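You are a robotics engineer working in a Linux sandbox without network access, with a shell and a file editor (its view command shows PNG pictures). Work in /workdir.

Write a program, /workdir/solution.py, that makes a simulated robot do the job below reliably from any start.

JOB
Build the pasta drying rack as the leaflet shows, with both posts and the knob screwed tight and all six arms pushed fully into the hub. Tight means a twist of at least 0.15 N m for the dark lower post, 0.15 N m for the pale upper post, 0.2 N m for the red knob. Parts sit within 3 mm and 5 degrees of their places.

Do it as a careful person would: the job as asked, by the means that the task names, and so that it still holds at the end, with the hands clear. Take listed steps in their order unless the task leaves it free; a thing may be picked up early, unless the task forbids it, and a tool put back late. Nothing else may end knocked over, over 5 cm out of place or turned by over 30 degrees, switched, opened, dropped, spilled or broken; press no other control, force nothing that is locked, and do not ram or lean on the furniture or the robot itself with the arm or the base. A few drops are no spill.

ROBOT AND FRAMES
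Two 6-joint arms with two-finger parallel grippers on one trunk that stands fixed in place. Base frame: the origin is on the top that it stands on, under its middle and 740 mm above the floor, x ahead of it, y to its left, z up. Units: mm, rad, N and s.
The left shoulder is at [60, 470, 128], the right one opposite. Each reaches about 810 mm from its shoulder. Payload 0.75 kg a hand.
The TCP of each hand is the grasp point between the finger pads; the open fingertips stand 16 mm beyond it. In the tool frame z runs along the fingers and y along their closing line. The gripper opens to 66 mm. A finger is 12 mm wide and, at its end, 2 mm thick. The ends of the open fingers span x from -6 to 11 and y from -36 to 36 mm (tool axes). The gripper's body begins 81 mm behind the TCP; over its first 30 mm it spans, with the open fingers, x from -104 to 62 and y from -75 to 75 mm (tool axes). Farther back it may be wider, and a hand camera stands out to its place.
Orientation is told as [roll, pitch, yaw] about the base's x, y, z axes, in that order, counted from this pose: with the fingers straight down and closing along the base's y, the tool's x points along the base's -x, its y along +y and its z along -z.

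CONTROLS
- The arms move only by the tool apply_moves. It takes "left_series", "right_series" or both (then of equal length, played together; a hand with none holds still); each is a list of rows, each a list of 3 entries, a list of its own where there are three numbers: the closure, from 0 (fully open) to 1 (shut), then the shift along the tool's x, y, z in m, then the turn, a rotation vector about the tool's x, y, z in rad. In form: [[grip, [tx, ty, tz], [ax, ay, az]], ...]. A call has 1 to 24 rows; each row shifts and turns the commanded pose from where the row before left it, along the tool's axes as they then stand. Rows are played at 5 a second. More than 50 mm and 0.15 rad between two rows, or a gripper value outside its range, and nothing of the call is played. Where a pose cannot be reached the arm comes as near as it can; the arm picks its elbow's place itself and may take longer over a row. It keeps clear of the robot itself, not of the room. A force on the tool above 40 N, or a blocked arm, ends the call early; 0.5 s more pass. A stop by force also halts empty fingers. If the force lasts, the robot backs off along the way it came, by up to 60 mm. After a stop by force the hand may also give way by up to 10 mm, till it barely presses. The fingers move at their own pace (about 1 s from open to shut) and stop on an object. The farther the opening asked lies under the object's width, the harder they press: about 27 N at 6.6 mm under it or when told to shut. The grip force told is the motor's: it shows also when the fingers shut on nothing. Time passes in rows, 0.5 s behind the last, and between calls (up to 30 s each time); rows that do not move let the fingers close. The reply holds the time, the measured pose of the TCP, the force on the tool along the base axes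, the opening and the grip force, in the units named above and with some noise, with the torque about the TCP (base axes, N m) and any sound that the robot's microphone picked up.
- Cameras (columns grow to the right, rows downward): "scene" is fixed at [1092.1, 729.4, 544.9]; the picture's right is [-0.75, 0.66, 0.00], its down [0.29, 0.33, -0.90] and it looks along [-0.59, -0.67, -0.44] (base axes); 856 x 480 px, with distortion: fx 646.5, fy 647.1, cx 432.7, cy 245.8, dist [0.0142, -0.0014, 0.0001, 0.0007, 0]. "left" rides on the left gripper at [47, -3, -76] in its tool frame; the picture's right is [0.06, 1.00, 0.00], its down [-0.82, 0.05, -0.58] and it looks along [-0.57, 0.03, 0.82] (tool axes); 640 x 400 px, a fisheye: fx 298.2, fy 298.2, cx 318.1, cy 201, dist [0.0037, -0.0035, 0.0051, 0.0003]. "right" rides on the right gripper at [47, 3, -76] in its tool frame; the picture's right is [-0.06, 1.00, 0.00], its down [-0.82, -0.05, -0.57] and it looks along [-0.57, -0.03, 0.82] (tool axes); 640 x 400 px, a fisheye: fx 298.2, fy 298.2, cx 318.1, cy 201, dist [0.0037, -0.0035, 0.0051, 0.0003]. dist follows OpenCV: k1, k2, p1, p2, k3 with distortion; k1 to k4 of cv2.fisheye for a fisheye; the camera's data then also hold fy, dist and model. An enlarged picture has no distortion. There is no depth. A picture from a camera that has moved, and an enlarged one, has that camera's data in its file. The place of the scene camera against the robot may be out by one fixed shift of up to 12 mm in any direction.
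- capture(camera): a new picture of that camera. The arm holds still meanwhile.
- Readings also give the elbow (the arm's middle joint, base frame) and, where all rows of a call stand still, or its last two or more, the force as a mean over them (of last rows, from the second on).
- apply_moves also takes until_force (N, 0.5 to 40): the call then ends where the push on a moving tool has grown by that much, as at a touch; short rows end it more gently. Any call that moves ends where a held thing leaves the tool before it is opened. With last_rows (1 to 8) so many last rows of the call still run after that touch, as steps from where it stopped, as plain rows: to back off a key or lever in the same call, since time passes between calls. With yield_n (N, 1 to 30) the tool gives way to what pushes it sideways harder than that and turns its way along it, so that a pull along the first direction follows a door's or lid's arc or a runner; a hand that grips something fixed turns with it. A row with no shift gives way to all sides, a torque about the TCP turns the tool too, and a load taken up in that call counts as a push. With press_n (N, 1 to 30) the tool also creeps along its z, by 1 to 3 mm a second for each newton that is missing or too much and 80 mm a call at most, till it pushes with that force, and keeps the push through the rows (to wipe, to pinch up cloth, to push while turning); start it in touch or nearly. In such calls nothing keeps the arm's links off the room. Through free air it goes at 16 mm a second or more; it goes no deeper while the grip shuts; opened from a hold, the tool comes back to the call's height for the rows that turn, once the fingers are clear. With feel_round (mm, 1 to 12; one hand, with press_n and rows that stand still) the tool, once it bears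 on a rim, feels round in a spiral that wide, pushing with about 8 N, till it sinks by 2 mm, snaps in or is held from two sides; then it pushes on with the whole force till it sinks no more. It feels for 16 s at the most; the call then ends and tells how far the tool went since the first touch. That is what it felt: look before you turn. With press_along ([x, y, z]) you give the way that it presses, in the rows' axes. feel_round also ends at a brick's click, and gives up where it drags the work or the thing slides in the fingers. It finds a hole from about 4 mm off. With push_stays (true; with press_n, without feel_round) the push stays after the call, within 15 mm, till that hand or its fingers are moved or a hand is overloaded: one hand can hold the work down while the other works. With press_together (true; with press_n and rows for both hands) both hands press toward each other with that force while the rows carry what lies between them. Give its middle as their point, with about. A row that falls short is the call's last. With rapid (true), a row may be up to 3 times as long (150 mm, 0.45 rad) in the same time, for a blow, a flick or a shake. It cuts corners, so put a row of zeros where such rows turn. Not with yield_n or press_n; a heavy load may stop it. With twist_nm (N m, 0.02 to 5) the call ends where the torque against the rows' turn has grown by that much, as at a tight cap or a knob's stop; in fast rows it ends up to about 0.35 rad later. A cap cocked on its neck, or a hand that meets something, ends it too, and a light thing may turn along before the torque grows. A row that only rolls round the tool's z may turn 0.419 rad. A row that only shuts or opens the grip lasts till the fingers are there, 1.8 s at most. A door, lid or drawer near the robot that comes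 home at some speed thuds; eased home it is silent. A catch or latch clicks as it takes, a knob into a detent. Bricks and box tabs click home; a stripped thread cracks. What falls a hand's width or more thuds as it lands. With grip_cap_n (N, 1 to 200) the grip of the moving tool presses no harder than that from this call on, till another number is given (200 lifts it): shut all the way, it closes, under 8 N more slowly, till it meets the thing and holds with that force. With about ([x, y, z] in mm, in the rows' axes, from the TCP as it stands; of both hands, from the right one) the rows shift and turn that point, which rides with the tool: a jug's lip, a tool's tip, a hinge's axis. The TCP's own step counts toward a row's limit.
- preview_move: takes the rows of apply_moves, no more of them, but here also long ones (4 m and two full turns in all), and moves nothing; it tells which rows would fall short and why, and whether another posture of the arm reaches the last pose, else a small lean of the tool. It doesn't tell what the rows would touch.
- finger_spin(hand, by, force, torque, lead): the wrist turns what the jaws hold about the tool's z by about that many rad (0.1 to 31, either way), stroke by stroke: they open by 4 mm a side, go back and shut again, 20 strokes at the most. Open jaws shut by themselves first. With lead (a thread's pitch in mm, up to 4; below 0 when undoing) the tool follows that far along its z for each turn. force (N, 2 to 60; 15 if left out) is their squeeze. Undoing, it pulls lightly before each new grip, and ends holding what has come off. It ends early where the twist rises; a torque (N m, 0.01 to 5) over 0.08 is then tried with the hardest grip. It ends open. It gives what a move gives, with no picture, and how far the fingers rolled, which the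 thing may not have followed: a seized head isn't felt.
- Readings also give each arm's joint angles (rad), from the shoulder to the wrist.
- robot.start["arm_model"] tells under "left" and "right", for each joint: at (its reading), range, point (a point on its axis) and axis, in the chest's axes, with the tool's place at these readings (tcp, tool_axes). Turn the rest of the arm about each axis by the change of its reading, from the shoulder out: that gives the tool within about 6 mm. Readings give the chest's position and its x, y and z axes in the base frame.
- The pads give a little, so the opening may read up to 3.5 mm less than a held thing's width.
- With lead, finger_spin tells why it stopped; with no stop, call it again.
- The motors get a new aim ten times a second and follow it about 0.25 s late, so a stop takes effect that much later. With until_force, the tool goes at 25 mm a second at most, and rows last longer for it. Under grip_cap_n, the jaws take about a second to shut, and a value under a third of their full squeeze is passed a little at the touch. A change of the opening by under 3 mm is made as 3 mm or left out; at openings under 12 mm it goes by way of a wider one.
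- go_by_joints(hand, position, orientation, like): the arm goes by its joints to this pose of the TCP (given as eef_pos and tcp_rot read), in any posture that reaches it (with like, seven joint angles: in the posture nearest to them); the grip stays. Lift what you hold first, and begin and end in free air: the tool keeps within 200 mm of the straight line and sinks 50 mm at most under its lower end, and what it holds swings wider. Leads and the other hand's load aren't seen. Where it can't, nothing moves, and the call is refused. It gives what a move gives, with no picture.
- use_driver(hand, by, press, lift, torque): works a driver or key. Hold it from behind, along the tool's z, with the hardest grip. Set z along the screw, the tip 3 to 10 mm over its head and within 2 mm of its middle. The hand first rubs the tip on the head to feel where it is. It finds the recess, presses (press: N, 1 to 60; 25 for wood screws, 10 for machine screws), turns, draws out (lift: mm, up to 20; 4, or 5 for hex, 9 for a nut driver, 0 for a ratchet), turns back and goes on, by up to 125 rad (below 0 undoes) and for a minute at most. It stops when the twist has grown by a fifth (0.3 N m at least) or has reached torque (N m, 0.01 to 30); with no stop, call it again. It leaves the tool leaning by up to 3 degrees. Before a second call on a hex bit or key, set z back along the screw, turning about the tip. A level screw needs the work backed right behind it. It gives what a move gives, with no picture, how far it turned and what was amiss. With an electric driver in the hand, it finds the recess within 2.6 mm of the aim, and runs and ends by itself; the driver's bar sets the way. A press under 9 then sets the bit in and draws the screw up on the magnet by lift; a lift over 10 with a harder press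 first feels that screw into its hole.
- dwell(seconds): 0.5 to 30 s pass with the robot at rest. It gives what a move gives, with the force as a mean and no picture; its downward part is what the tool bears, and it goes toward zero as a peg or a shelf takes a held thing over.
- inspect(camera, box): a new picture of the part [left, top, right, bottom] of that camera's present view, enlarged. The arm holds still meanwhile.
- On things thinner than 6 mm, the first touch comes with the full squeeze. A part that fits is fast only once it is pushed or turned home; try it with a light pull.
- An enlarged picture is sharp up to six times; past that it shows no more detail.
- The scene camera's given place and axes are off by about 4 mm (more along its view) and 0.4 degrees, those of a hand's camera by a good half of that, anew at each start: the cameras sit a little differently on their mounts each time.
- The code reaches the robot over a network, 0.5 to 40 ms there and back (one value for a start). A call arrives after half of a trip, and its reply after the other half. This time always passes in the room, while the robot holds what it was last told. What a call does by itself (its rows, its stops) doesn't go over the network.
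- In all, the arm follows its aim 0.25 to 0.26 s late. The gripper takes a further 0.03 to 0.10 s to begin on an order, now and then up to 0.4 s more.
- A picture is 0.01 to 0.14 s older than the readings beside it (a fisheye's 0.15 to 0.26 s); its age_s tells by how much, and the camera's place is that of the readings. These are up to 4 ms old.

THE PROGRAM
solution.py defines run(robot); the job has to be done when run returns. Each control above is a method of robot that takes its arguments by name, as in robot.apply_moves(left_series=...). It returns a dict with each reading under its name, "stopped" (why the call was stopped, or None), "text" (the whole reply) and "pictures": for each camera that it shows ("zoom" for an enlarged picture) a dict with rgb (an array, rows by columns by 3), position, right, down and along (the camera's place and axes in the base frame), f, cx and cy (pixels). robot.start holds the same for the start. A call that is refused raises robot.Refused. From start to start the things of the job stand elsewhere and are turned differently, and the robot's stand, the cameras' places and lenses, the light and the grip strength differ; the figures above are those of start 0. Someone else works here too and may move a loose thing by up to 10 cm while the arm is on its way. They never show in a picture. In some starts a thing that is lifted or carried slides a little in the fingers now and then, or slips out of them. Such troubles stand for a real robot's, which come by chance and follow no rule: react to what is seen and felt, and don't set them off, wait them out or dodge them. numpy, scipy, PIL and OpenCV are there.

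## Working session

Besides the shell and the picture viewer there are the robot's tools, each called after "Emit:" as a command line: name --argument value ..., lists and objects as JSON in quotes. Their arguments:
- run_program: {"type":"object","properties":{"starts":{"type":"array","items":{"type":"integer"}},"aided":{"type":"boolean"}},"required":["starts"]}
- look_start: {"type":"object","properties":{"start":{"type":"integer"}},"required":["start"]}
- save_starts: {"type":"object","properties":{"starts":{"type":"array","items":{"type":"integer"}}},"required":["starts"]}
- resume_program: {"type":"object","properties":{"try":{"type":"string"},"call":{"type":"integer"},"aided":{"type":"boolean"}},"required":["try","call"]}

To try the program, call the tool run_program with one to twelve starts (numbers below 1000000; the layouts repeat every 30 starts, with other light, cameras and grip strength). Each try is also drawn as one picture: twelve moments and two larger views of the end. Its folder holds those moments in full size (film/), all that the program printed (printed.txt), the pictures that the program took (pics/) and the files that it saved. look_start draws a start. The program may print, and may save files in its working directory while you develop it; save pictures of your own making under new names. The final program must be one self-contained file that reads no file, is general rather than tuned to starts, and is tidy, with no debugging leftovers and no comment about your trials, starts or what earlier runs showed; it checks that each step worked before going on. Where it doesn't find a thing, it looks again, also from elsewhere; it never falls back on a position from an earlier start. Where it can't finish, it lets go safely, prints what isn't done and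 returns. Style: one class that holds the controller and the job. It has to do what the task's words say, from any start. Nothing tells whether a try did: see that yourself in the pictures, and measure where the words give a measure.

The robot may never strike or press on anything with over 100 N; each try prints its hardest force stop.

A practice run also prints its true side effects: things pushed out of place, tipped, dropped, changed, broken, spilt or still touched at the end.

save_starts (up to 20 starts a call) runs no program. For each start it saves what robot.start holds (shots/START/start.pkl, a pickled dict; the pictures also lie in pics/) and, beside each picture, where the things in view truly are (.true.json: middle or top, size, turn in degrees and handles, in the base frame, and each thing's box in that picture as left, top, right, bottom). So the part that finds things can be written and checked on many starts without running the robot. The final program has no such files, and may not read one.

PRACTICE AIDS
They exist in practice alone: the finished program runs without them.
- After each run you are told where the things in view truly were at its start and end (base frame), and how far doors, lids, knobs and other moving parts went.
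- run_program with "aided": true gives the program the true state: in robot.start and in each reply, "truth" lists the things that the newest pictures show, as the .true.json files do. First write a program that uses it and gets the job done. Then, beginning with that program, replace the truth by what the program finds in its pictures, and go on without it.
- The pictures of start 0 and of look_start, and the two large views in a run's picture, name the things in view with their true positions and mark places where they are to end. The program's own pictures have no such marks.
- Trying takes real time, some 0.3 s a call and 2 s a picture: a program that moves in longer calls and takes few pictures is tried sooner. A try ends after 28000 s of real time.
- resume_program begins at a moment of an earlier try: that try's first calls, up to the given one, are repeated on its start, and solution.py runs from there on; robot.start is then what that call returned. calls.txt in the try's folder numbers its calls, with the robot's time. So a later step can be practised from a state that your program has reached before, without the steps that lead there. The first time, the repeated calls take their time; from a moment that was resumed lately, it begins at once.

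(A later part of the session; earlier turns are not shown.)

```bash
cd /workdir; cat src/k_robot.py
```

```text
# ---------------------------------------------------------------- the controller and the job

FULL_OPENING = 66.0
FRICTION_BAND, SAG = rad([0.1, 0.95, 0.35, 0.1, 0.22, 0.1]), rad([0, -1.0, -0.2, 0, -0.1, 0])
STIFFNESS = np.array([190, 190, 190, 90, 90, 30]) * 1000.0


class RackBuilder:
    """A step that cannot be done raises RuntimeError with the reason."""

    def __init__(self, robot):
        self.robot, self.belief = robot, make_belief()
        self.parts, self.fixtures, self.spokes, self.rise = [], [], {}, 0.0
        self.arms = self.left, self.right = [make_arm(name, robot.start) for name in ("left", "right")]
        for arm, other in zip(self.arms, self.arms[::-1]):
            arm.other, arm.load, arm.asked, arm.sent = other, None, FULL_OPENING, FULL_OPENING
            arm.lead = SAG.copy()
            arm.joints = link(np.eye(4), self.belief, arm)
            self.belief.covariance[arm.joints.index, arm.joints.index] = np.diag(np.r_[JOINT_ERROR, JOINT_WANDER] ** 2)
        self.note_readings(robot.start)
        self.scene = self.make_camera("scene", [], np.eye(4), 9.0, 0.4)
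        for arm in self.arms:
            arm.aim, arm.last_seen = arm.q.copy(), arm.q.copy()
            arm.camera = self.make_camera(arm.name, [arm.joints], arm.read, 2.5, 0.25)
        things = [part(kind, link(np.eye(4), self.belief))
                  for kind in ["foot", "dark", "pale", "hub", "knob", "leaflet"] + ["tray"] * 2 + ["arm"] * 6]
        self.foot, self.dark, self.pale, self.hub, self.knob, self.leaflet = things[:6]
        self.trays, self.dowels, self.rack = things[6:8], things[8:], [self.foot]

    # ------------------------------------------------------------ talking to the robot

    def call(self, name, **arguments):
        try:
            reply = getattr(self.robot, name)(**arguments)
        except self.robot.Refused as refusal:
            raise RuntimeError(f"the robot refused a step ({refusal})") from refusal
        if "left_eef_pos" in reply:
            self.note_readings(reply)
        return reply

    def note_readings(self, reply):
        """The joint angles are told coarsely, so they are refined from the told pose of the tool."""
        for arm in self.arms:
            axes = Rotation.from_euler("xyz", reply[arm.name + "_tcp_rot"]).as_matrix() @ DOWN
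            arm.read = pose(reply[arm.name + "_eef_pos"], axes)
            q = np.array(reply[arm.name + "_joint angles"])[JOINTS] * arm.sign
            slope, coarse = jacobian(arm, q), forward(arm, q)
            weight = np.r_[np.full(3, 1 / 0.15), np.full(3, 1 / 0.0006)]
            miss = np.r_[arm.read[:3, 3] - coarse[:3, 3], rotvec(axes @ coarse[:3, :3].T)]
            rows = slope * weight[:, None]
            arm.q = q + np.linalg.solve(rows.T @ rows + np.eye(6) / 0.0005 ** 2, rows.T @ (miss * weight))
            arm.force = np.array(reply.get(arm.name + "_mean force", reply[arm.name + "_ft_force"]))
            arm.torque = np.array(reply[arm.name + "_torque"])
            arm.opening, arm.squeeze = reply[arm.name + "_opening"], reply[arm.name + "_grasp_force"]
            place_tool(arm.joints)
        self.place_parts()

    def place_parts(self):
        for body in self.parts + self.fixtures:
            body.at = chained(body.links)

    def play(self, paths):
        """Plays a row for each set of joint aims in paths, a list of (arm, aims), once the fingers have the opening
        asked of them; returns why it stopped, or None."""
        if any(arm.asked != arm.sent and np.any(path[0] != arm.aim) for arm, path in paths):
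            paths = [(arm, [arm.aim, *path]) for arm, path in paths]
        count = max(len(path) for _, path in paths)
        paths = [(arm, list(path) + [path[-1]] * (count - len(path))) for arm, path in paths]
        for first in range(0, count, 24):
            series = {}
            for arm, path in paths:
                rows, before = [], forward(arm, arm.aim)
                for q in path[first:first + 24]:
                    after = forward(arm, q)
                    step = inv(before) @ after
                    rows.append([1 - arm.asked / FULL_OPENING, (step[:3, 3] / 1000).tolist(), rotvec(step).tolist()])
                    before, arm.aim = after, np.array(q)
                series[arm.name + "_series"], arm.sent = rows, arm.asked
            reply = self.call("apply_moves", **series)
            if reply["stopped"]:
                for arm, _ in paths:
                    arm.aim = arm.q.copy()
                return reply["stopped"]
            for arm, _ in paths:
                if np.abs(arm.aim - arm.q).max() > 0.2 or f"{arm.name} hand out of reach" in reply["text"]:
                    self.take_bearings(arm)
                    return "the arm did not follow its aim"
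        return None

    def set_fingers(self, arm, opening):
        arm.asked = float(np.clip(opening, 0, FULL_OPENING))
        self.play([(arm, [arm.aim])])

    def take_bearings(self, arm):
        """Gives the arm an absolute aim, since rows only count from the last one."""
        aim = arm.q + arm.lead
        tool = forward(arm, aim)
        self.call("go_by_joints", hand=arm.name, position=tool[:3, 3].tolist(),
                  orientation=Rotation.from_matrix(tool[:3, :3] @ DOWN).as_euler("xyz").tolist(),
                  like=np.insert(aim * arm.sign, 2, 0.0).tolist())
        arm.aim = aim

    # ------------------------------------------------------------ moving soft joints exactly

    @staticmethod
    def paced(arm, q, waypoints, stride):
        """Joint angles from q through the waypoints, at most stride mm apart and within a row's turn."""
        rows = []
        for goal in waypoints:
            tools = [forward(arm, q + (goal - q) * s) for s in np.linspace(0, 1, 5)]
            shift = max(norm(b[:3, 3] - a[:3, 3]) for a, b in zip(tools, tools[1:])) * 4
            angle = max(norm(rotvec(inv(a) @ b)) for a, b in zip(tools, tools[1:])) * 4
            n = int(max(1, np.ceil(shift / stride), np.ceil(angle / min(0.144, stride / 100))))
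            rows += [q + (goal - q) * (i + 1) / n for i in range(n)]
            q = goal
        return rows

    def glide(self, moves, stride=30.0, learn=True, press=0.0):
        """Takes the readings through waypoints, given as a list of (arm, waypoints), pressing down with so many newtons
        on the way. Each joint's aim leads it by its friction, and by an offset learnt from where it comes to rest."""
        paths, lessons = [], []
        for arm, waypoints in moves:
            aims, q, way = [], arm.q, np.zeros(6)
            for goal in self.paced(arm, q, waypoints, stride):
                q, step = goal, goal - q
                way = np.where(np.abs(step) > 2e-4, np.sign(step), way)
                aims.append(q + arm.lead + way * FRICTION_BAND - press * jacobian(arm, q)[2] / STIFFNESS)
            aims[-1:] = [aims[-1] - step * left for left in (0.5, 0.2, 0.05, 0, 0)]
            paths.append((arm, self.paced(arm, arm.aim, aims + [q + arm.lead + 0.3 * way * FRICTION_BAND], 45.0)))
            lessons.append((arm, q, np.abs(way) * np.where(np.abs(q - arm.q) > 0.05, 0.6, 0.45)))
        stopped = self.play(paths)
        for arm, goal, gain in lessons if learn and not stopped else ():
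            arm.lead = arm.lead + gain * np.clip(goal - arm.q, -0.02, 0.02)
        return stopped

    def settle(self, arm, tool, within=0.9, point=(0, 0, 0)):
        """Corrects the arm till a point of the tool lies within so many mm of its goal, with the tool about true.
        As each joint that moves adds some scatter, only those that matter are moved."""
        marks = point + np.array([np.zeros(3), -50 * EZ, 30 * EX])
        goal = self.solved(arm, tool)
        for attempt in range(8):
            misses = apply(tool, marks) - apply(arm.joints.at, marks)
            miss = max(norm(misses[0]), 1.4 * norm(misses[1:] - misses[0], axis=1).max())
            if miss < within or attempt == 7:
                return miss
            slope = jacobian(arm, arm.q)
            slope[:3] += np.cross(slope[3:].T, arm.joints.at[:3, :3] @ point).T
            slope[3:] *= 70
            wanted, best = slope @ (goal - arm.q), None
            for chosen in (np.flatnonzero([mask >> j & 1 for j in range(6)]) for mask in range(1, 64)):
                step = np.zeros(6)
                step[chosen] = np.linalg.lstsq(slope[:, chosen], wanted, rcond=None)[0]
                cost = norm(slope @ step - wanted) ** 2 + 0.04 * len(chosen) + (norm(arm.q + step - goal) / 0.02) ** 2
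                best = (cost, step) if best is None or cost < best[0] else best
            if self.glide([(arm, [arm.q + best[1]])], 10.0):
                raise RuntimeError(f"the {arm.name} arm was stopped")

    @staticmethod
    def solved(arm, tool):
        q, cost = joints_for(arm, tool)
        if not np.isfinite(cost).all():
            raise RuntimeError(f"the {arm.name} arm cannot reach its goal")
        return q

    def line(self, arm, tool):
        """Joint waypoints that take the tool straight to a pose."""
        start = arm.joints.at
        count = int(norm(tool[:3, 3] - start[:3, 3]) / 8 + norm(rotvec(inv(start) @ tool)) / 0.08) + 1
        return list(self.solved(arm, np.array([blend(start, tool, (i + 1) / count) for i in range(count)])))

    def relax(self, arm):
        """Lets the arm stop pressing on what it touches."""
        self.glide([(arm, [arm.q])])

    def exert(self, efforts):
        """Each arm, given as (arm, tool, force), keeps to the line through a tool pose and pushes along it."""
        paths = []
        for arm, tool, force in efforts:
            way = unit(force)
            goal = self.solved(arm, shifted(tool, way * (way @ (arm.joints.at - tool)[:3, 3])))
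            slope = jacobian(arm, goal)
            onward = np.clip(np.linalg.solve(slope, np.r_[way, 0, 0, 0]) / 0.0005, -1, 1)
            aim = goal + arm.lead + onward * FRICTION_BAND + force @ slope[:3] / STIFFNESS
            paths.append((arm, list(np.linspace(arm.aim, aim, 4)[1:]) + [aim] * 2))
        return self.play(paths)

    def slide(self, arm, tool, stride=10.0, within=None, point=(0, 0, 0)):
        if self.glide([(arm, self.line(arm, tool))], stride):
            raise RuntimeError(f"the {arm.name} arm was stopped")
        if within:
            self.settle(arm, tool, within, point)

    # ------------------------------------------------------------ keeping clear of things

    def clearances(self, arm, postures, opening=None, load=None, without=(), beside=None):
        """For each posture the least room (mm) that the arm and its load, given as (kind, hold), have. The other arm
        counts as it stands, or in all the postures given as beside."""
        clouds, margins = zip(*(arm_points(arm, q, arm.opening if opening is None else opening) for q in postures))
        points, margin = np.array(clouds), margins[0]
        if load is not None:
            carried = apply(load[1], skin(load[0]))
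            points = np.concatenate([points, [apply(true_pose(arm, q), carried) for q in postures]], axis=1)
            margin = np.r_[margin, np.zeros(len(carried))]
        room = points[..., 2].copy()
        for body in self.parts + self.fixtures:
            if body is not arm.load and body not in without:
                near = norm(points - middle(body), axis=-1) < bound(body.kind) + 90
                room[near] = np.minimum(room[near], distance(body, points[near]))
        others, other_margins = zip(*(arm_points(arm.other, q, arm.other.opening if beside is None else 54)
                                      for q in ([arm.other.q] if beside is None else beside)))
        others, other_margin = np.vstack(others), np.concatenate(other_margins)
        for radius in np.unique(other_margin):
            room = np.minimum(room, cKDTree(others[other_margin == radius]).query(points, distance_upper_bound=110)[0] - radius - 3)
        return (room - margin).min(1)

    @staticmethod
    def raised(arm, q, height, inward=0.0):
        """The posture with the tool that much higher, and drawn in as far as the arm's reach demands; or q itself."""
        _, wrist, tool = skeleton(arm, q)
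        for step in np.arange(inward, norm((wrist - arm.shoulder)[:2]) - 150, 15) if height else ():
            higher, spare = inverse(arm, shifted(tool, EZ * height - heading(q[0]) * step))
            if spare > 6:
                higher[3::2] = q[3::2] + wrap(higher[3::2] - q[3::2])
                return np.clip(higher, arm.limits[:, 0] + 0.06, arm.limits[:, 1] - 0.06)
        return q

    def way_out(self, arm, q, opening, load, room):
        """Postures from q straight back along the fingers or up, as far as that leads into freer air."""
        tool, best = true_pose(arm, q), (-np.inf, [q])
        for way in (-tool[:3, 2], unit(EZ - tool[:3, 2]), EZ)[::-1 if load else 1]:
            postures, costs = joints_for(arm, np.array([shifted(tool, way * length) for length in range(12, 121, 12)]))
            postures = [q, *postures[np.isfinite(np.cumsum(costs)) & (np.abs(postures - q).max(1) < 1.0)]]
            gaps = self.clearances(arm, postures, opening, load)
            gaps = np.minimum(gaps, room)[:np.argmin(np.r_[gaps > min(gaps[0], 4) - 1, False])]
            if gaps.max() > best[0]:
                best = (gaps.max(), postures[:gaps.argmax() + 1])
            if best[0] == room:
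                break
        return best[1]

    def route(self, arm, goal, room=16.0):
        """Joint waypoints to the goal that keep clear of everything, or None."""
        load = arm.load and (arm.load.kind, arm.load.links[-1].at)
        opening = arm.opening if load else arm.asked
        out, back = (self.way_out(arm, q, opening, load, room) for q in (arm.q, goal))
        start, end = out[-1], back[-1]
        at_ends, places = self.clearances(arm, [start, end], opening, load), [forward(arm, q)[:3, 3] for q in (start, end)]

        def advance(q, waypoints, slack=1.5):
            """The last free posture on the way from q through the waypoints, and whether that is the way's end."""
            postures = self.paced(arm, q, waypoints, 14.0)
            for some in (postures[first:first + 8] for first in range(0, len(postures), 8)):
                gone = norm(np.array([forward(arm, p)[:3, 3] for p in some])[:, None] - places, axis=2)
                needed = np.minimum(room, (at_ends + 0.1 * gone).min(1)) - slack
                free = self.clearances(arm, some, opening, load) > np.maximum(needed, min(at_ends.min() - 1.5, 5))
                if not free.all():
                    return [q, *some][free.argmin()], False
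                q = some[-1]
            return q, True

        lifts = [(0, 0), (40, 0), (90, 0), (160, 0), (60, 90), (230, 40), (150, 150)]
        for first, last in sorted(((a, b) for a in lifts for b in lifts), key=lambda pair: sum(pair[0]) + sum(pair[1])):
            way = [self.raised(arm, start, *first), self.raised(arm, end, *last), end]
            way = [q for q, before in zip(way, [start] + way) if np.abs(q - before).max() > 1e-5] or [end]
            if advance(start, way)[1]:
                break
        else:
            way = self.explore(arm, start, end, lambda q, target: advance(q, [target], 7.0))
        return way and out[1:] + way + back[-2::-1]

    def explore(self, arm, start, end, advance):
        """Joint waypoints to the end, from two trees of random steps that grow toward each other; or None."""
        low = np.maximum(arm.limits[:, 0] + 0.06, [-1.6, -4, arm.lean + 0.19, -4, 0.25, -4])
        high = np.minimum(arm.limits[:, 1] - 0.06, [1.6, 4, 4, 4, 4, 4])
        trees, chance = ([[start]], [[end]]), np.random.default_rng(int(1e5 * norm(arm.q)))

        def grow(tree, target):
            way = min(tree, key=lambda branch: norm((branch[-1] - target) * [3, 3, 2, 1, 1, 0.6]))
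            q, arrived = advance(way[-1], target)
            tree += [way + [q]] if q is not way[-1] else []
            return way + [q], arrived

        for count in range(1500):
            own, other = trees[::1 if count % 2 else -1]
            near = own[chance.integers(len(own))][-1]
            near = near + (self.home(arm) - near) * chance.random() ** 3
            branch = grow(own, np.clip(near + chance.normal(0, chance.choice([0.05, 0.15, 0.4]), 6), low, high))[0]
            second, met = grow(other, branch[-1])
            if met:
                rest, way = (branch + second[-2::-1])[::1 if count % 2 else -1], [start]
                while len(rest) > 1:
                    rest = rest[next((i for i in range(len(rest) - 1, 1, -1) if advance(rest[0], rest[i])[1]), 1):]
                    way.append(rest[0])
                return way[1:]
        return None

    def travel(self, arm, goal, room=16.0):
        way = self.route(arm, goal, room)
        if way is None:
            raise RuntimeError(f"the {arm.name} arm finds no free way")
        if self.glide([(arm, way)], 25.0 if arm.load else 36.0):
            raise RuntimeError(f"the {arm.name} arm was stopped on its way")

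    @staticmethod
    def home(arm):
        return inverse(arm, pose([290, 520 * arm.side, 250], turn(-EY * rad(10)) @ DOWN))[0]

    def park(self, arm):
        if np.abs(arm.q - self.home(arm)).max() > 0.08:
            self.travel(arm, self.home(arm))

    def park_both(self):
        for arm in self.arms:
            self.park(arm)
```

```bash
cd /workdir; cat src/p_rack.py src/r_job.py
```

```text
    # ------------------------------------------------------------ the place of the rack

    def site_cost(self, site):
        """How awkward the work on a rack at this site would be."""
        costs = [ease_at(arm, site + np.outer(heights, EZ)) for arm, heights in ((self.left, (200, 290)), (self.right, (100, 300)))]
        spokes = [ease_at(arm, [site + EZ * 227 + heading(rad(a)) * 130 * arm.side for a in (50, 110)]) for arm in self.arms]
        return np.minimum(np.r_[costs, spokes], 25).sum() + 6 * np.exp(-self.foot_room(site) / 15)

    def foot_room(self, site):
        """The gap between a foot at this site and the nearest thing that is not part of the rack."""
        gaps = [tray_distance(apply(inv(b.at), site)) if b.kind == "tray" else distance(b, site + EZ * 12)
                for b in self.parts + self.fixtures if b not in self.rack]
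        return min(gaps + [700 - site[0]]) - SPAN["foot"][2]

    def best_sites(self):
        """Sites to which the foot has a free straight way, the best first, with what is gained by going there."""
        here = self.foot.at[:3, 3]
        room = min(self.foot_room(here) - 1, 10)
        sites = [site for site in np.mgrid[350:540:20, -120:121:20, 0:1].reshape(3, -1).T + EZ * here[2]
                 if min(self.foot_room(here + (site - here) * s) for s in np.linspace(0.1, 1, 10)) > room]
        now = self.site_cost(here)
        return sorted(((now - self.site_cost(site), site) for site in sites), key=lambda pair: -pair[0])

    def place_foot(self):
        """Draws the foot by its stud to where both hands can work on the rack."""
        for _ in range(9):
            self.locate(self.foot)
            choices = [(gain, site) for gain, site in self.best_sites() if gain > 1.5]
            plans = (self.plan_drag(site) for _, site in choices[:8] + choices[8::6])
            plan = next((plan for plan in plans if plan is not None), None)
            if plan is None:
                return
            self.drag(*plan)

    def plan_drag(self, site):
        way = site - self.foot.at[:3, 3]
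        options = [(arm, tool, cost) for arm in self.arms for tool, _, cost in grasps(self.foot)]
        totals = [cost + joints_for(arm, np.array([backed(self.foot.at @ tool, 45)] + [
            shifted(self.foot.at @ tool, way * s) for s in np.linspace(0, 1, 6)]))[1].max() for arm, tool, cost in options]
        for i in np.argsort(totals)[:min(40, np.isfinite(totals).sum())]:
            arm, tool = options[i][0], self.foot.at @ options[i][1]
            ends = [backed(end, length) for end in (tool, shifted(tool, way)) for length in (0, 20, 45)]
            path = [shifted(tool, way * s) for s in np.linspace(0, 1, 8)]
            if (self.clearances(arm, joints_for(arm, np.array(ends[:3]))[0], 30).min() > 1.0
                    and self.clearances(arm, joints_for(arm, np.array(path + ends[3:]))[0], 30, without=self.rack).min() > 3):
                return Record(arm=arm, pose=options[i][1], width=8, opening=30), site
        return None

    def drag(self, grasp, site):
        arm, foot = grasp.arm, self.foot
        if self.grip(foot, grasp):
            start, way = arm.joints.at, site - foot.at[:3, 3]
            self.lower(arm, shifted(start, way), 8.0, 3)
            self.relax(arm)
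            moved = (arm.joints.at - start)[:3, 3] * [1, 1, 0]
            self.set_fingers(arm, grasp.opening)
            reset(foot.links[0], shifted(foot.at, moved))
            blur(foot.links[0], (6, 6, 0.5), (0.15, 0.15, 0))
            self.place_parts()
            self.slide(arm, backed(lifted(arm.joints.at, 3), 40))
            self.sees(foot, [self.near_view(arm, foot), self.far_view(foot)])
        self.park(arm)

    # ------------------------------------------------------------ stacking and screwing

    def look_at_rack(self, arm, body):
        """Measures the rack's upper end anew, with the part that is on top."""
        stack = self.rack[-3:]
        for doubt in (1.5, 11.0):
            blur(self.foot.links[0], (doubt, doubt, 0.05), (0.03, 0.03, 0))
            top = apply(body.at, [0, 0, SPAN[body.kind][1]])
            window = top + np.array([[x, y, z] for x in (-22, 22) for y in (-22, 22) for z in (-60, 35)])
            if body in self.look(stack, [self.picture(arm.camera, window), self.picture(self.scene, window)]):
                return
        raise RuntimeError(f"the {NAMES[body.kind]} is not seen on the rack")

    def height_over_seat(self, body):
        return (inv(self.foot.at) @ body.at)[2, 3] - SEATS[body.kind][0] - self.rise

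    def sits_on_stud(self, body, hands=(), axes=np.eye(3)):
        """Looks whether a part that is out of the hand rests on the rack's stud, and if so counts it to the rack."""
        height = self.height_over_seat(body) if body in self.rack else THREADS[body.kind]
        self.rack = [b for b in self.rack if b is not body]
        self.forget(body)
        own = body.links[-1]
        reset(own, pose(EZ * (SEATS[body.kind][0] + self.rise + height), axes))
        blur(own, (0.3, 0.3, 1.5), (0.5, 0.5, (8 if hands else 20) * (body is self.hub)))
        blur(self.foot.links[0], (1.0, 1.0, 0.05), (0.03, 0.03, 0))
        body.links = [*self.foot.links, own]
        self.remember(body)
        seen = self.sees(body, [self.near_view(arm, body) for arm in hands] + [self.far_view(body)], self.rack[-2:])
        say('sits', seen, self.height_over_seat(body), own.at[:2, 3], np.degrees(own.at[:2, 2]))
        if seen and self.height_over_seat(body) < THREADS[body.kind] + 3:
            self.rack.append(body)
        else:
            self.forget(body)
        return body in self.rack

    def set_on_stud(self, arm):
        """Lowers the load onto the rack's stud and lets go of it there."""
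        body, name = arm.load, NAMES[arm.load.kind]
        seat, tip = np.array(SEATS[body.kind]) + self.rise
        rest, hold = seat + THREADS[body.kind], body.links[-1]
        for goals in seat_poses(body.kind):
            tools = self.foot.at @ goals @ inv(hold.at)
            costs = np.maximum(joints_for(arm, tools)[1], joints_for(arm, lifted(tools, tip + 16 - rest))[1])
            best = self.free_goal(arm, tools, costs, arm.opening + 14, [body])
            if best is not None:
                break
        else:
            self.put_down(arm, np.vstack(self.free_rests(body, [arm])))
            raise RuntimeError(f"the {name} cannot be brought to its place as it is held")
        axes = goals[best, :3, :3]

        def tool_at(height):
            return self.foot.at @ pose(EZ * height, axes) @ inv(hold.at)

        def look():
            if not self.look_at_load(arm, self.rack, helpers):
                raise RuntimeError(f"the {name} is not seen over its stud")

        self.travel(arm, self.solved(arm, tool_at(tip + 16)))
        helpers = [arm.other] if self.look_on(arm.other, apply(self.foot.at, EZ * tip)) else []
        say('witness', len(helpers), chained(arm.other.camera.links)[:3, 3] - apply(self.foot.at, EZ * tip))
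        for _ in range(5):
            for height in (tip + 5, tip + 3):
                look()
                self.slide(arm, tool_at(height), 5.0, 0.7, hold.at[:3, 3])
            say('hover', (inv(self.foot.at) @ body.at)[:3, 3], np.degrees(body.at[:2, 2]))
            self.lower(arm, tool_at(rest - 3))
            look()
            say('down', (inv(self.foot.at) @ body.at)[:3, 3], np.degrees(body.at[:2, 2]), arm.force)
            if self.height_over_seat(body) < rest - seat + min(2.5, (tip - rest) / 2):
                break
            self.slide(arm, lifted(arm.joints.at, tip + 8 - seat - self.height_over_seat(body)), 4.0)
        else:
            raise RuntimeError(f"the {name} does not go onto its stud")
        self.release(arm, arm.opening + 20)
        self.slide(arm, backed(arm.joints.at, 25), 8.0)
        if not self.sits_on_stud(body, [arm, *helpers], axes):
            raise RuntimeError(f"the {name} did not stay on its stud")
        self.park_both()

    def mount(self, body):
        """Gets a part onto the rack from wherever it is."""
        self.locate(self.foot)
        if self.knows(body) and body not in self.rack or not self.sits_on_stud(body):
            holder = next((arm for arm in self.arms if arm.load is body), None)
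            if holder:
                self.look_at_load(holder)
            self.set_on_stud(holder or self.fetch(body, [self.foot.at @ goals for goals in seat_poses(body.kind)]))

    def plan_stroke(self, body):
        """The arm and the tool poses, from the part's collar, of the best clockwise stroke."""
        height, width = COLLARS[body.kind]
        collar, options = pose(apply(body.at, EZ * height)), []
        for arm in self.arms:
            q, costs = joints_for(arm, collar @ CONES)
            costs = np.maximum(costs, joints_for(arm, backed(collar @ CONES, 8))[1])
            for t, up in np.ndindex(costs.shape[:2]):
                usable = costs[t, up] < 5.5
                if usable.sum() > 5:
                    usable[usable] = self.clearances(arm, q[t, up, usable], width + 24, without=[body]) > 5
                joined = usable & np.roll(usable, 1) & (np.abs(q[t, up] - np.roll(q[t, up], 1, 0)).max(1) < 0.5)
                for first in np.flatnonzero(usable & ~joined):
                    steps = (first + np.arange(STEPS)) % STEPS
                    steps = steps[:1 + np.argmin(np.r_[joined[steps[1:]], False])]
                    options.append(((len(steps) - 1) / (1 + TILTS[t] / 40), arm, CONES[t, up, steps]))
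        worth, arm, tools = max(options, key=lambda option: option[0], default=(0, None, None))
        if worth < 2.5:
            raise RuntimeError(f"no hand can turn the {NAMES[body.kind]}")
        return arm, tools

    def hold_foot(self, arm, beside):
        """Presses a fingertip on the foot, clear of the other arm's postures; tells whether a way was found."""
        places = [pose(self.foot.at[:3, 3] + heading(rad(a) * arm.side) * 52 + EZ * 25) for a in range(40, 181, 20)]
        tools = (np.array(places)[:, None] @ backed(CONES[2:].reshape(-1, 4, 4), 13)).reshape(-1, 4, 4)
        tilts = np.arccos(-tools[:, 2, 2])
        apart = norm((backed(tools, 110) - self.foot.at)[:, :2, 3], axis=1)
        costs = np.maximum(joints_for(arm, lifted(tools, -15))[1], joints_for(arm, lifted(tools, 25))[1])
        costs += tilts ** 2 + 8 * np.exp(-apart / 50)
        order = np.argsort(costs)[:np.isfinite(costs).sum()]
        for some in (order[first:first + 20] for first in range(0, len(order), 20)):
            room = np.min([self.clearances(arm, joints_for(arm, lifted(tools[some], z))[0], 0, None, [self.foot], beside)
                           for z in (0, 25)], axis=0)
            if room.max() > 11:
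                tool = tools[some[np.argmax(room > 11)]]
                self.set_fingers(arm, 0.0)
                self.travel(arm, self.solved(arm, lifted(tool, 22)))
                self.slide(arm, lifted(tool, 6), 8.0, 3.0)
                self.lower(arm, lifted(tool, -16), 5.0)
                return True
        return False

    def turn_once(self, arm, tools, width, press):
        """Grips at the first of the tool poses, goes through the others pressing down, lets go and returns."""
        if norm((arm.joints.at - tools[0])[:3, 3]) > 2.2:
            self.slide(arm, tools[0], 6.0, 2.2)
        arm.asked = 0.0
        self.glide([(arm, list(self.solved(arm, tools[1:])))], 15.0, False, press)
        say('  end', arm.joints.at[:3, 3] - tools[-1][:3, 3], 'T', arm.torque, 'F', arm.force, arm.opening)
        if arm.opening < width / 2:
            raise RuntimeError("the fingers have lost the part that they were turning")
        arm.asked = width + 24
        self.glide([(arm, list(self.solved(arm, tools[::-1])))], 20.0)

    def screw_tight(self, body):
        """Turns a part, stroke by stroke, till it goes down no more and the fingers have slipped on it."""
        height, width = COLLARS[body.kind]
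        arm, stroke = self.plan_stroke(body)
        say('stroke', arm.name, len(stroke), np.degrees(np.arccos(-stroke[0][2, 2])))

        def tools():
            poses = pose(apply(body.at, EZ * height)) @ stroke
            poses = poses[np.isfinite(joints_for(arm, poses)[1])]
            if len(poses) < max(3, len(stroke) / 2):
                raise RuntimeError(f"the {NAMES[body.kind]} has got out of reach")
            return poses

        arm.asked = width + 24
        self.travel(arm, self.solved(arm, backed(tools()[0], 8)))
        self.look_at_rack(arm, body)
        held = self.hold_foot(arm.other, self.solved(arm, tools())[::2])
        say('held', held, arm.other.force, arm.other.joints.at[:3, 3])
        self.look_at_rack(arm, body)
        advance, gap, futile = PITCH * (len(stroke) - 1) / STEPS, self.height_over_seat(body), 0
        for _ in range(int(THREADS[body.kind] / advance) + 10):
            count = int(np.clip((gap - 0.5) / advance, 2, 3)) if held else 1
            for done in range(count):
                self.turn_once(arm, tools(), width, 4.5 * (gap - done * advance > THREADS[body.kind] - 1.8))
            blur(body.links[-1], (0.1, 0.1, 2.0), (0.1, 0.1, 0))
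            self.look_at_rack(arm, body)
            gap, before = self.height_over_seat(body), gap
            say('gap', count, gap, self.foot.at[:3, 3], body.links[-1].at[:2, 3], np.degrees(body.links[-1].at[:2, 2]))
            futile = futile + count if gap < 1.5 and before - gap < 0.4 * advance * count else 0
            if futile >= 2:
                break
        else:
            raise RuntimeError(f"the {NAMES[body.kind]} does not go down its thread")
        if held:
            self.slide(arm.other, lifted(arm.other.joints.at, 25), 6.0)
        self.park(arm.other)
        self.park(arm)

    def add_to_rack(self, body):
        self.mount(body)
        if body is not self.hub:
            self.screw_tight(body)

    # ------------------------------------------------------------ the job

    def withdraw(self):
        """After a mishap: notes what has slipped out of the hands, and takes them out of the way."""
        for arm in self.arms:
            self.call("dwell", seconds=0.5)
            if arm.load and not self.holds(arm):
                body = arm.load
                self.release(arm, 30)
                self.forget(body)
            elif arm.load in self.dowels and self.hub in self.rack:
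                depth, hole = max((self.depth_in(arm.load, hole), hole) for hole in range(6))
                if depth > ENTERED:
                    self.leave_in_hole(arm, hole)
                elif depth > -1:
                    self.slide(arm, shifted(arm.joints.at, self.hole_way(hole) * 15), 5.0)
            elif not arm.load and arm.asked < 1 and arm.opening > 5:
                self.set_fingers(arm, arm.opening + 20)
        self.park_both()

    def persist(self, step, *arguments):
        """Does a step, and begins it anew after a mishap."""
        for attempt in range(6):
            try:
                if attempt:
                    self.withdraw()
                return step(*arguments)
            except RuntimeError as trouble:
                say('TROUBLE', step.__name__, trouble, traceback.format_exc()[-900:] if attempt < 2 else '')
                if attempt == 5:
                    raise

    def steps(self):
        """Does the leaflet's steps one by one, and yields after each."""
        self.survey()
        self.persist(self.place_foot)
        for body in (self.dark, self.pale, self.hub, self.knob):
            self.persist(self.add_to_rack, body)
            self.rise += self.height_over_seat(body)
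            say('DONE', body.kind, self.rise, tt(self, body.kind), checkpoint(self, body.kind))
            yield
        first = max(range(6), key=lambda hole: self.hole_way(hole) @ heading(FACING))
        for pair in range(3):
            holes = (first + pair) % 6, (first + pair + 3) % 6
            say('PAIR', setattr(self, 'holes', holes), holes, np.degrees(azimuth(self.hole_way(holes[0]))))
            self.persist(self.fit_pair, holes)
            say(checkpoint(self, 'pair%d' % pair))
            self.persist(self.straighten, holes, pair == 2)
            say('PAIR DONE', pair, dow(self))
            yield

    def give_up(self):
        """Lays down what the hands still hold, and takes them out of the way."""
        self.withdraw()
        for arm in (arm for arm in self.arms if arm.load):
            self.put_down(arm, np.vstack(self.free_rests(arm.load, [arm])))

    def build(self):
        undone = ["the dark post", "the pale post", "the hub", "the knob", "arms 1 and 2", "arms 3 and 4", "arms 5 and 6"]
        try:
            for _ in self.steps():
                undone.pop(0)
            print("The drying rack is built.")
        except RuntimeError as trouble:
            print(f"Stopped, as {trouble}. Not fitted: {', '.join(undone)}.")
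            try:
                self.give_up()
            except RuntimeError as trouble:
                print(f"The hands are not clear, as {trouble}.")
```

```bash
cd /workdir; cat src/l_look.py src/g_find.py src/f_grasps.py
```

```text
    # ------------------------------------------------------------ looking

    def make_camera(self, name, carriers, carrier_pose, shift, tilt):
        lens = make_view(self.robot.start["pictures"][name])
        mount = link(inv(carrier_pose) @ lens.told, self.belief)
        blur(mount, shift, tilt)
        return Record(name=name, links=carriers + [mount], lens=lens, table=table_colour(lens))

    def picture(self, camera, points=None, border=6.0):
        """A camera's whole picture, or an enlarged one of the points with a border (mm); None if they are out of it."""
        if points is None:
            view = make_view(self.call("capture", camera=camera.name)["pictures"][camera.name])
            if camera.table is None:
                camera.table = table_colour(view)
        else:
            box = self.box_round(camera, points, border)
            if box is None:
                return None
            view = make_view(self.call("inspect", camera=camera.name, box=box)["pictures"]["zoom"])
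        view.links = camera.links
        return read_picture(view, self.scene.table if camera.table is None else camera.table)

    @staticmethod
    def box_round(camera, points, border):
        lens, at = camera.lens, chained(camera.links)
        pixels = project(lens, at, points)
        shown = in_picture(lens, pixels) & (unit(points - at[:3, 3]) @ at[:3, 2] > 0.55)
        if shown.mean() < 0.15:
            return None
        size = np.array(lens.rgb.shape[1::-1], float)
        low, high = pixels[shown].min(0), pixels[shown].max(0)
        extent = high - low + 2 * border * lens.focal / np.median(norm(points[shown] - at[:3, 3], axis=1))
        if lens.model == "fisheye":
            extent = np.full(2, np.clip(extent.max(), 100, 340))
        else:
            extent = size * np.clip((extent / size).max(), 1 / 6, 1)
        corner = np.clip((low + high - extent) / 2, 0, size - extent)
        return np.r_[corner, corner + extent].round().astype(int).tolist()

    def look(self, bodies, views):
        """Fits the bodies to the views, leaving out those that the views contradict; returns those that were seen."""
        for arm in self.arms:
            let_wander(arm.joints, 0.95 * np.exp(-norm((arm.q - arm.last_seen) * [1, 1, 1, 1, 1, 0.3]) / 0.7))
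            arm.last_seen = arm.q.copy()
        for camera in (self.scene, self.left.camera, self.right.camera):
            blur(camera.links[-1], 0.04, 0.005)
        views, bodies = [view for view in views if view is not None], list(bodies)
        state = snapshot(self.belief)
        while bodies and views:
            fit(self.belief, views, bodies, self.screens())
            doubted = [b for b in bodies if not confirmed(b) and b.support[:, 1].max() >= 14]
            if not doubted:
                return [b for b in bodies if confirmed(b)]
            worst = min(doubted, key=lambda b: b.support[:, 0].sum() / (b.support[:, 1].sum() + 40))
            bodies.remove(worst)
            restore(self.belief, state)
            self.place_parts()
        return []

    def sees(self, body, views, with_them=()):
        return body in self.look([body, *with_them], views)

    @staticmethod
    def fingers(arm):
        return [part("finger", arm.joints, link(pose([0, side * arm.opening / 2, 0], np.diag([1, side, 1])))) for side in (-1, 1)]

    def screens(self):
        """All that is known to stand in the cameras' way."""
        return self.parts + self.fixtures + self.fingers(self.left) + self.fingers(self.right)

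    def calibrate_mount(self, arm):
        """The fingertips in the hand's own picture tell where its camera sits."""
        fingers = self.fingers(arm)
        tips = np.vstack([apply(finger.at, FINGERTIP) for finger in fingers])
        return len(self.look(fingers, [self.picture(arm.camera, tips)])) == 2

    def find(self, body, swept, others=(), tries=8):
        """Seeks a thing wherever it may rest in the swept views; the other views help to check it."""
        self.forget(body)
        known, views = self.parts + self.fixtures, [view for view in [*swept, *others] if view is not None]
        state, best = snapshot(self.belief), (0.0, None)
        for at in guesses([view for view in swept if view is not None], body.kind, known, tries):
            reset(body.links[0], at)
            body.at = at
            allow_for_rest(body, 10.0)
            fit(self.belief, views, [body], known)
            good, shown = body.support.sum(0)
            gain, points = np.sum([colour_gain(view, body, known) for view in views], axis=0)
            score = good / (shown + 10) * gain / (points + 10)
            free = all(distance(other, middle(body)) > 2 for other in known if other.kind != "tray" or body.kind == "tray")
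            if confirmed(body) and free and good > 0.5 * shown and score > max(best[0], 0.35):
                best = (score, snapshot(self.belief))
            restore(self.belief, state)
            self.place_parts()
        if best[1] is not None:
            restore(self.belief, best[1])
            self.remember(body)
        return best[1] is not None

    def remember(self, body):
        (self.parts if body.kind in NAMES else self.fixtures).append(body)
        self.place_parts()

    def forget(self, body):
        body.links = body.links[-1:]
        self.parts, self.fixtures = ([b for b in things if b is not body] for things in (self.parts, self.fixtures))

    def knows(self, body):
        return body in self.parts + self.fixtures

    def lookouts(self, arm):
        """Postures from which a hand's camera overlooks its half of the table."""
        places = [(340, 420, 250, 0, -10), (410, 300, 235, -60, -12), (500, 470, 220, -120, 12), (400, 400, 215, 45, 0)]
        return [inverse(arm, pose([x, y * arm.side, z], turn(EZ * rad(yaw * arm.side)) @ turn(EY * rad(pitch)) @ DOWN))[0]
                for x, y, z, yaw, pitch in places]

    def look_on(self, arm, point):
        """Takes a free hand to where its camera sees a point past the other arm, and across the scene camera's line of
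        sight; tells whether there is such a place."""
        mount, beside = arm.camera.links[-1].at[:3, 3], unit((chained(self.scene.links)[:3, 3] - point) * [1, 1, 0])
        tools, costs = [], []
        for yaw in (yaw for yaw in rad(np.arange(0, 360, 12)) if abs(heading(yaw) @ beside) < 0.8):
            for slope, pitch in rad([(20, 20), (20, 35), (30, 10), (30, 25), (40, 15)]):
                axes, way = turn(EZ * yaw) @ turn(-EY * pitch) @ DOWN, heading(yaw) * np.cos(slope) - EZ * np.sin(slope)
                for length in (220, 270, 330):
                    tools.append(pose(point - way * length - axes @ mount, axes))
                    costs.append(4 * (way @ beside) ** 2 + length / 120 + 2 * slope)
        postures, reach = joints_for(arm, np.array(tools))
        blocks, radii = arm_points(arm.other, arm.other.q, arm.other.opening)
        marks = point + np.outer([-25, 0, 15], EZ)
        for i in np.argsort(costs + reach)[:np.isfinite(reach).sum()]:
            eye = apply(tools[i], mount)
            rays = np.linspace(marks, np.tile(eye, (3, 1)), 30)[3:].reshape(-1, 3)
            if ((cKDTree(rays).query(blocks)[0] > radii + 12).all() and not hidden(marks, eye, self.fixtures).any()
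                    and self.clearances(arm, [postures[i]], FULL_OPENING)[0] > 35):
                arm.asked = FULL_OPENING
                self.travel(arm, postures[i])
                return True
        return False

    def far_views(self):
        """The scene camera's enlarged pictures of the whole table."""
        return [self.picture(self.scene, np.array([[x, y, z] for x in (300, 690) for y in stretch for z in (0, 110)], float))
                for stretch in ((130, 480), (-170, 170), (-480, -130))]

    def survey(self):
        """Finds everything on the table. Seeing the same things from all sides also tells each arm's errors."""
        for arm in self.arms:
            self.take_bearings(arm)
            self.calibrate_mount(arm)
            self.park(arm)
        whole, far = self.picture(self.scene), self.far_views()
        landmarks = [self.foot, *self.trays, self.leaflet]
        for body in landmarks:
            self.find(body, [whole], far)
        for arm in self.arms:
            for index, q in enumerate(self.lookouts(arm)):
                self.travel(arm, q)
                view = self.picture(arm.camera)
                trays = [b for b in self.trays if self.knows(b) and b.at[1, 3] * arm.side > 0]
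                self.look(trays + [b for b in self.parts if index > 0 and (b.kind != "arm" or index > 1)], [view])
                for body in landmarks[:3] + [self.dark, self.hub, self.knob, self.pale] * (index > 0):
                    if not self.knows(body):
                        self.find(body, [view], far)
                for tray in trays * (index == 1):
                    self.lay_dowels(tray, [view, *far])
            self.park(arm)
        if self.find(self.leaflet, [whole], far):
            self.left.leaflet = self.right.leaflet = self.leaflet

    def lay_dowels(self, tray, views):
        """Expects a wooden arm in each of a tray's cradles."""
        dowels = [b for b in self.dowels if not self.knows(b)][:3]
        for x, dowel in zip(CRADLES_X, dowels):
            reset(dowel.links[0], pose([x, 0, CRADLE_Z], frame(EY, EZ)))
            blur(dowel.links[0], (1.0, 5.0, 0.3), (0.2, 0.2, 0.7))
            dowel.links = tray.links + dowel.links
            self.remember(dowel)
        self.look(dowels, views)

# ---------------------------------------------------------------- finding things on the table

# The stretch of the table (x from, x to, y to either side) in which each kind is sought.
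GROUNDS = {"foot": (330, 680, 280), "tray": (400, 640, 480), "leaflet": (220, 380, 240)}
TABLE = (170, 674, 476)


def lying(kind, angle):
    """The pose of a part on its side, with its middle over the origin and its top that way."""
    height, way = {"dark": 16.5, "pale": 14.2, "knob": 17, "hub": 30, "arm": 6}[kind], heading(angle)
    return pose(EZ * height - way * sum(SPAN[kind][:2]) / 2, frame(way, EZ))


def resting_poses(kind):
    """The poses in which a thing can rest on the table, with its middle over the origin."""
    if kind in ("tray", "leaflet"):
        return [pose(r=turn(EZ * rad(a))) for a in (range(-42, 43, 6) if kind == "tray" else range(-20, 21, 4))]
    spins = [turn(EZ * rad(a)) for a in (range(0, 60, 15) if kind == "hub" else [0])]
    poses = [pose(r=r) for r in spins if kind != "arm"]
    if kind in ("knob", "hub"):
        poses += [pose(EZ * SPAN[kind][1], r @ DOWN) for r in spins]
    if kind != "foot":
        step = {"dark": 12, "pale": 10, "knob": 30, "hub": 20, "arm": 6}[kind]
        poses += [lying(kind, rad(a)) for a in range(0, 180 if kind == "arm" else 360, step)]
    return poses


def floor_under(bodies, point):
    return max([TRAY_FLOOR for b in bodies if b.kind == "tray" and tray_distance(apply(inv(b.at), point)) < 0]
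               + [SEATS["dark"][0] for b in bodies if b.kind == "foot" and norm((b.at[:3, 3] - point)[:2]) < 72], default=0.0)


def allow_for_rest(body, shift):
    """Makes a newly found thing as unsure as its way of resting leaves it."""
    upright = abs(body.at[2, 2]) > 0.9
    spin = 0 if upright and body.kind not in ("hub", "tray", "leaflet") else 5
    lift = 5.0 if not upright else 0.8 if body.kind == "leaflet" else 0.3
    blur(body.links[-1], (shift, shift, lift), (lift, lift, spin), about=middle(body))


def unclaimed(view, kind, known):
    """The chance of a kind's colour at each pixel, but for where known things of that colour or the leaflet are."""
    chance, camera = view.chance[COLOUR_OF[kind]].copy(), chained(view.links)
    for body in known:
        if COLOUR_OF[body.kind] == COLOUR_OF[kind] or body.kind == "leaflet":
            edge = apply(body.at, outline(body.kind, apply(inv(body.at), camera[:3, 3]), 6.0).point)
            if (unit(edge - camera[:3, 3]) @ camera[:3, 2]).min() > 0.1:
                hull = cv2.convexHull(project(view, camera, edge).round().astype(np.int32))
                cv2.fillConvexPoly(chance, hull, 0.15)
    return chance


def sweep(view, kind, known):
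    """Lays a kind's outline, in each resting pose, wherever a view shows its colour. Returns (score, pose) pairs."""
    camera, chance = chained(view.links), unclaimed(view, kind, known)
    start, end, side = GROUNDS.get(kind, TABLE)
    cell, step = 56.0, 0.8 * min(THICKNESS[kind], 10)
    shifts = np.mgrid[-cell / 2:cell / 2:step, -cell / 2:cell / 2:step, 0:1].reshape(3, -1).T
    poses, found = resting_poses(kind), []
    for place in np.mgrid[start:end + cell / 2:cell, -side:side + cell / 2:cell, 0:1].reshape(3, -1).T:
        place = place + EZ * floor_under(known, place) * (kind not in GROUNDS)
        centres = project(view, camera, place + shifts + EZ * 15)
        tinted = sample(chance, centres) * in_picture(view, centres) > 0.5
        if unit(place - camera[:3, 3]) @ camera[:3, 2] < 0.4 or tinted.sum() * step ** 2 < 130:
            continue
        for at in (shifted(rest, place) for rest in poses):
            body = part(kind, link(at))
            seen = visible_outline(view, body, [body], 9.0)
            if seen is None or seen.share < 0.3:
                continue
            seen = thinned(seen, 40)
            world = apply(at, seen.point)
            pixel = project(view, camera, world)
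            slopes = [(project(view, camera, world + 14 * e) - project(view, camera, world - 14 * e)) / 28 for e in (EX, EY)]
            at_shifts = pixel + np.tensordot(shifts[:, :2], np.array(slopes), 1)
            depth = seen.normal * max(0.6 * min(THICKNESS[kind], 10) * seen.scale, 1.5)
            gain = (sample(chance, at_shifts - depth) - sample(chance, at_shifts + depth)) * in_picture(view, at_shifts)
            score = gain.sum(1) / max(len(pixel), 20)
            found.append((score.max(), shifted(at, shifts[score.argmax()])))
    return [pair for pair in found if pair[0] > 0.18]


def guesses(views, kind, known, count):
    """The likeliest different poses of a thing of this kind."""
    best = []
    for _, at in sorted((pair for view in views for pair in sweep(view, kind, known)), key=lambda pair: -pair[0]):
        if len(best) < count and all(norm(at[:3, 3] - old[:3, 3]) > min(0.5 * bound(kind), 25) or at[:3, 2] @ old[:3, 2] < 0.85
                                     for old in best):
            best.append(at)
    return best


def colour_gain(view, body, known):
    """By how much a body's colour is likelier just within its outline than just beyond, and over how many points."""
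    seen = visible_outline(view, body, [body, *known])
    if seen is None:
        return 0.0, 0
    use = seen.rim & (seen.material != "steel")
    depth = seen.normal[use] * max(2.5 * seen.scale, 2.0)
    within, beyond = (material_chance(view, seen.material[use], seen.pixel[use] + side * depth) for side in (-1, 1))
    return float((within - beyond).sum()), use.sum()

# ---------------------------------------------------------------- ways of holding the parts

# Where a part is gripped: height on its axis, width there, angles between the hand and that axis (degrees), and how far
# toward the fingertips the axis may pass (mm).
SLANTS = (25, 35, 45, 55, 65)
GRIPS = {
    "foot": [(33.5, 8, (10, 20, 30, 40, 50, 57, 63), (8, 11))],
    "dark": [(96, 32, (0,), (0,)), (60, 29, SLANTS[1:] + (80, 100, 120), (0, 6, 10))],
    "pale": [(111, 12, (0,) + SLANTS, (2, 7, 11)), (44, 24, (55, 65, 75, 90, 105, 120), (2, 7, 11))],
    "knob": [(22, 34, (0,), (0,)), (23, 34, SLANTS + (80, 100), (0, 5, 9)), (6, 24, (115, 125, 135, 145), (9, 11))],
    "hub": [(33.5, 30, (0, 15, 25, 35, 45, 55), (11,)), (13, 60, (125, 140, 155), (3,))],
    "arm": [(along, 12, (70,) if along > 0 else (110,), (1, 6, 11, 13.5)) for along in (-14, 14)],
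}
PAD_X, STEPS = 3.0, 48


def grasps(body):
    """Tool poses in the part's frame, with their widths and costs."""
    up, found = body.at[2, :3], []
    for height, width, angles, depths in GRIPS[body.kind]:
        for angle in angles:
            if width == 2 * HUB_FLAT:
                arounds = rad(np.arange(30, 390, 60))
            elif abs(up[2]) < 0.9 and angle:
                arounds = azimuth(up) + rad(np.arange(-30, 31, 7.5))
            else:
                arounds = rad(np.arange(0, 360, 15))
            for around in arounds:
                z = -np.cos(rad(angle)) * EZ - np.sin(rad(angle)) * heading(around)
                for y in (heading(around + np.pi / 2), heading(around - np.pi / 2))[:2 if angle else 1]:
                    axes = np.column_stack([np.cross(y, z), y, z])
                    if z @ up < -0.42 and abs(y @ up) < 0.4 and (body.kind != "arm" or axes[2, 0] * height > 0):
                        found += [(pose(EZ * height - axes @ [PAD_X * (angle > 0), 0, depth], axes), width,
                                   0.06 * (depth - depths[0]) + 3 * abs(y @ up) + 1.5 * (1 + z @ up)) for depth in depths]
    return found


def backed(tools, length):
    """The poses drawn back along the fingers."""
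    return tools @ pose(-EZ * length)


def lifted(tools, height):
    return pose(EZ * height) @ tools


def spun(at, count=24):
    """A pose turned about its own z in even steps."""
    return np.array([at @ pose(r=turn(EZ * 2 * np.pi * k / count)) for k in range(count)])


def cone(tilt, count=STEPS):
    """Tool poses that grip an upright axis at the origin with that tilt: clockwise from above, for both ways up."""
    z = np.array([np.sin(rad(tilt)), 0, -np.cos(rad(tilt))])
    first = [pose(r=np.column_stack([np.cross(y, z), y, z])) @ pose([-PAD_X * (tilt > 0), 0, -3]) for y in (EY, -EY)]
    return np.array([[pose(r=turn(-EZ * 2 * np.pi * k / count)) @ tool for k in range(count)] for tool in first])


TILTS = np.array([0, 8, 16, 24, 32, 40, 48, 56])
CONES = np.array([cone(tilt) for tilt in TILTS])
# On the finished rack: the height of each part's underside, and of the stud's tip that it goes onto.
SEATS = {"dark": (24.0, 37.0), "pale": (124.0, 137.0), "hub": (214.0, 261.0), "knob": (250.0, 261.0)}
# Where a part is gripped for screwing it: height on it and width.
COLLARS = {"dark": (96.0, 32.0), "pale": (89.0, 30.0), "knob": (23.0, 34.0)}
# How far over its seat a part comes to rest before it is screwed down.
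THREADS = {"dark": 5.6, "pale": 5.6, "hub": 0.0, "knob": 8.1}
PITCH = 1.25


def seat_poses(kind):
    """Sets of poses, in the foot's frame, in which a part may be put on the rack, the best set first. The hub's holes
    face the two hands."""
    seat = pose(EZ * (SEATS[kind][0] + THREADS[kind]))
    if kind != "hub":
        return [spun(seat, 48)]
    return [np.vstack([spun(seat @ pose(r=turn(EZ * (FACING + rad(off)))), 6) for off in (-most, most)]) for most in (0, 10, 20)]


def ease_at(arm, points):
    """How awkward the handiest grip of an upright axis is at each of the points."""
    tools = np.array([pose(p) for p in points])[:, None, None, None] @ CONES[:, :, ::3]
    return (joints_for(arm, tools)[1].min((2, 3)) + (TILTS / 32) ** 2).min(1)


# The spot on the side of the shut fingers that pushes on a wooden arm's end, and the force (N) that drives it home.
PUSHER, PUSH = np.array([-5.2, 0.0, 1.0]), 30
# The spot between the pads that grips a wooden arm on the rack, and how far from the hub's axis it does so.
PINCH, PINCH_REACH = np.array([PAD_X, 0.0, 2.0]), 115.0
# The bearing of the hole that the left hand fills; rolls about a wooden arm's axis, of itself and (degrees) of the hand.
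FACING, TWIST_STEP = rad(100), rad(27)
ROLLS, LEANS = rad(np.arange(-180, 180, 3)), np.arange(-60, 61, 10)
# The depth (mm) at which a wooden arm's end is past the chamfer of its hole.
ENTERED = 3.3
```

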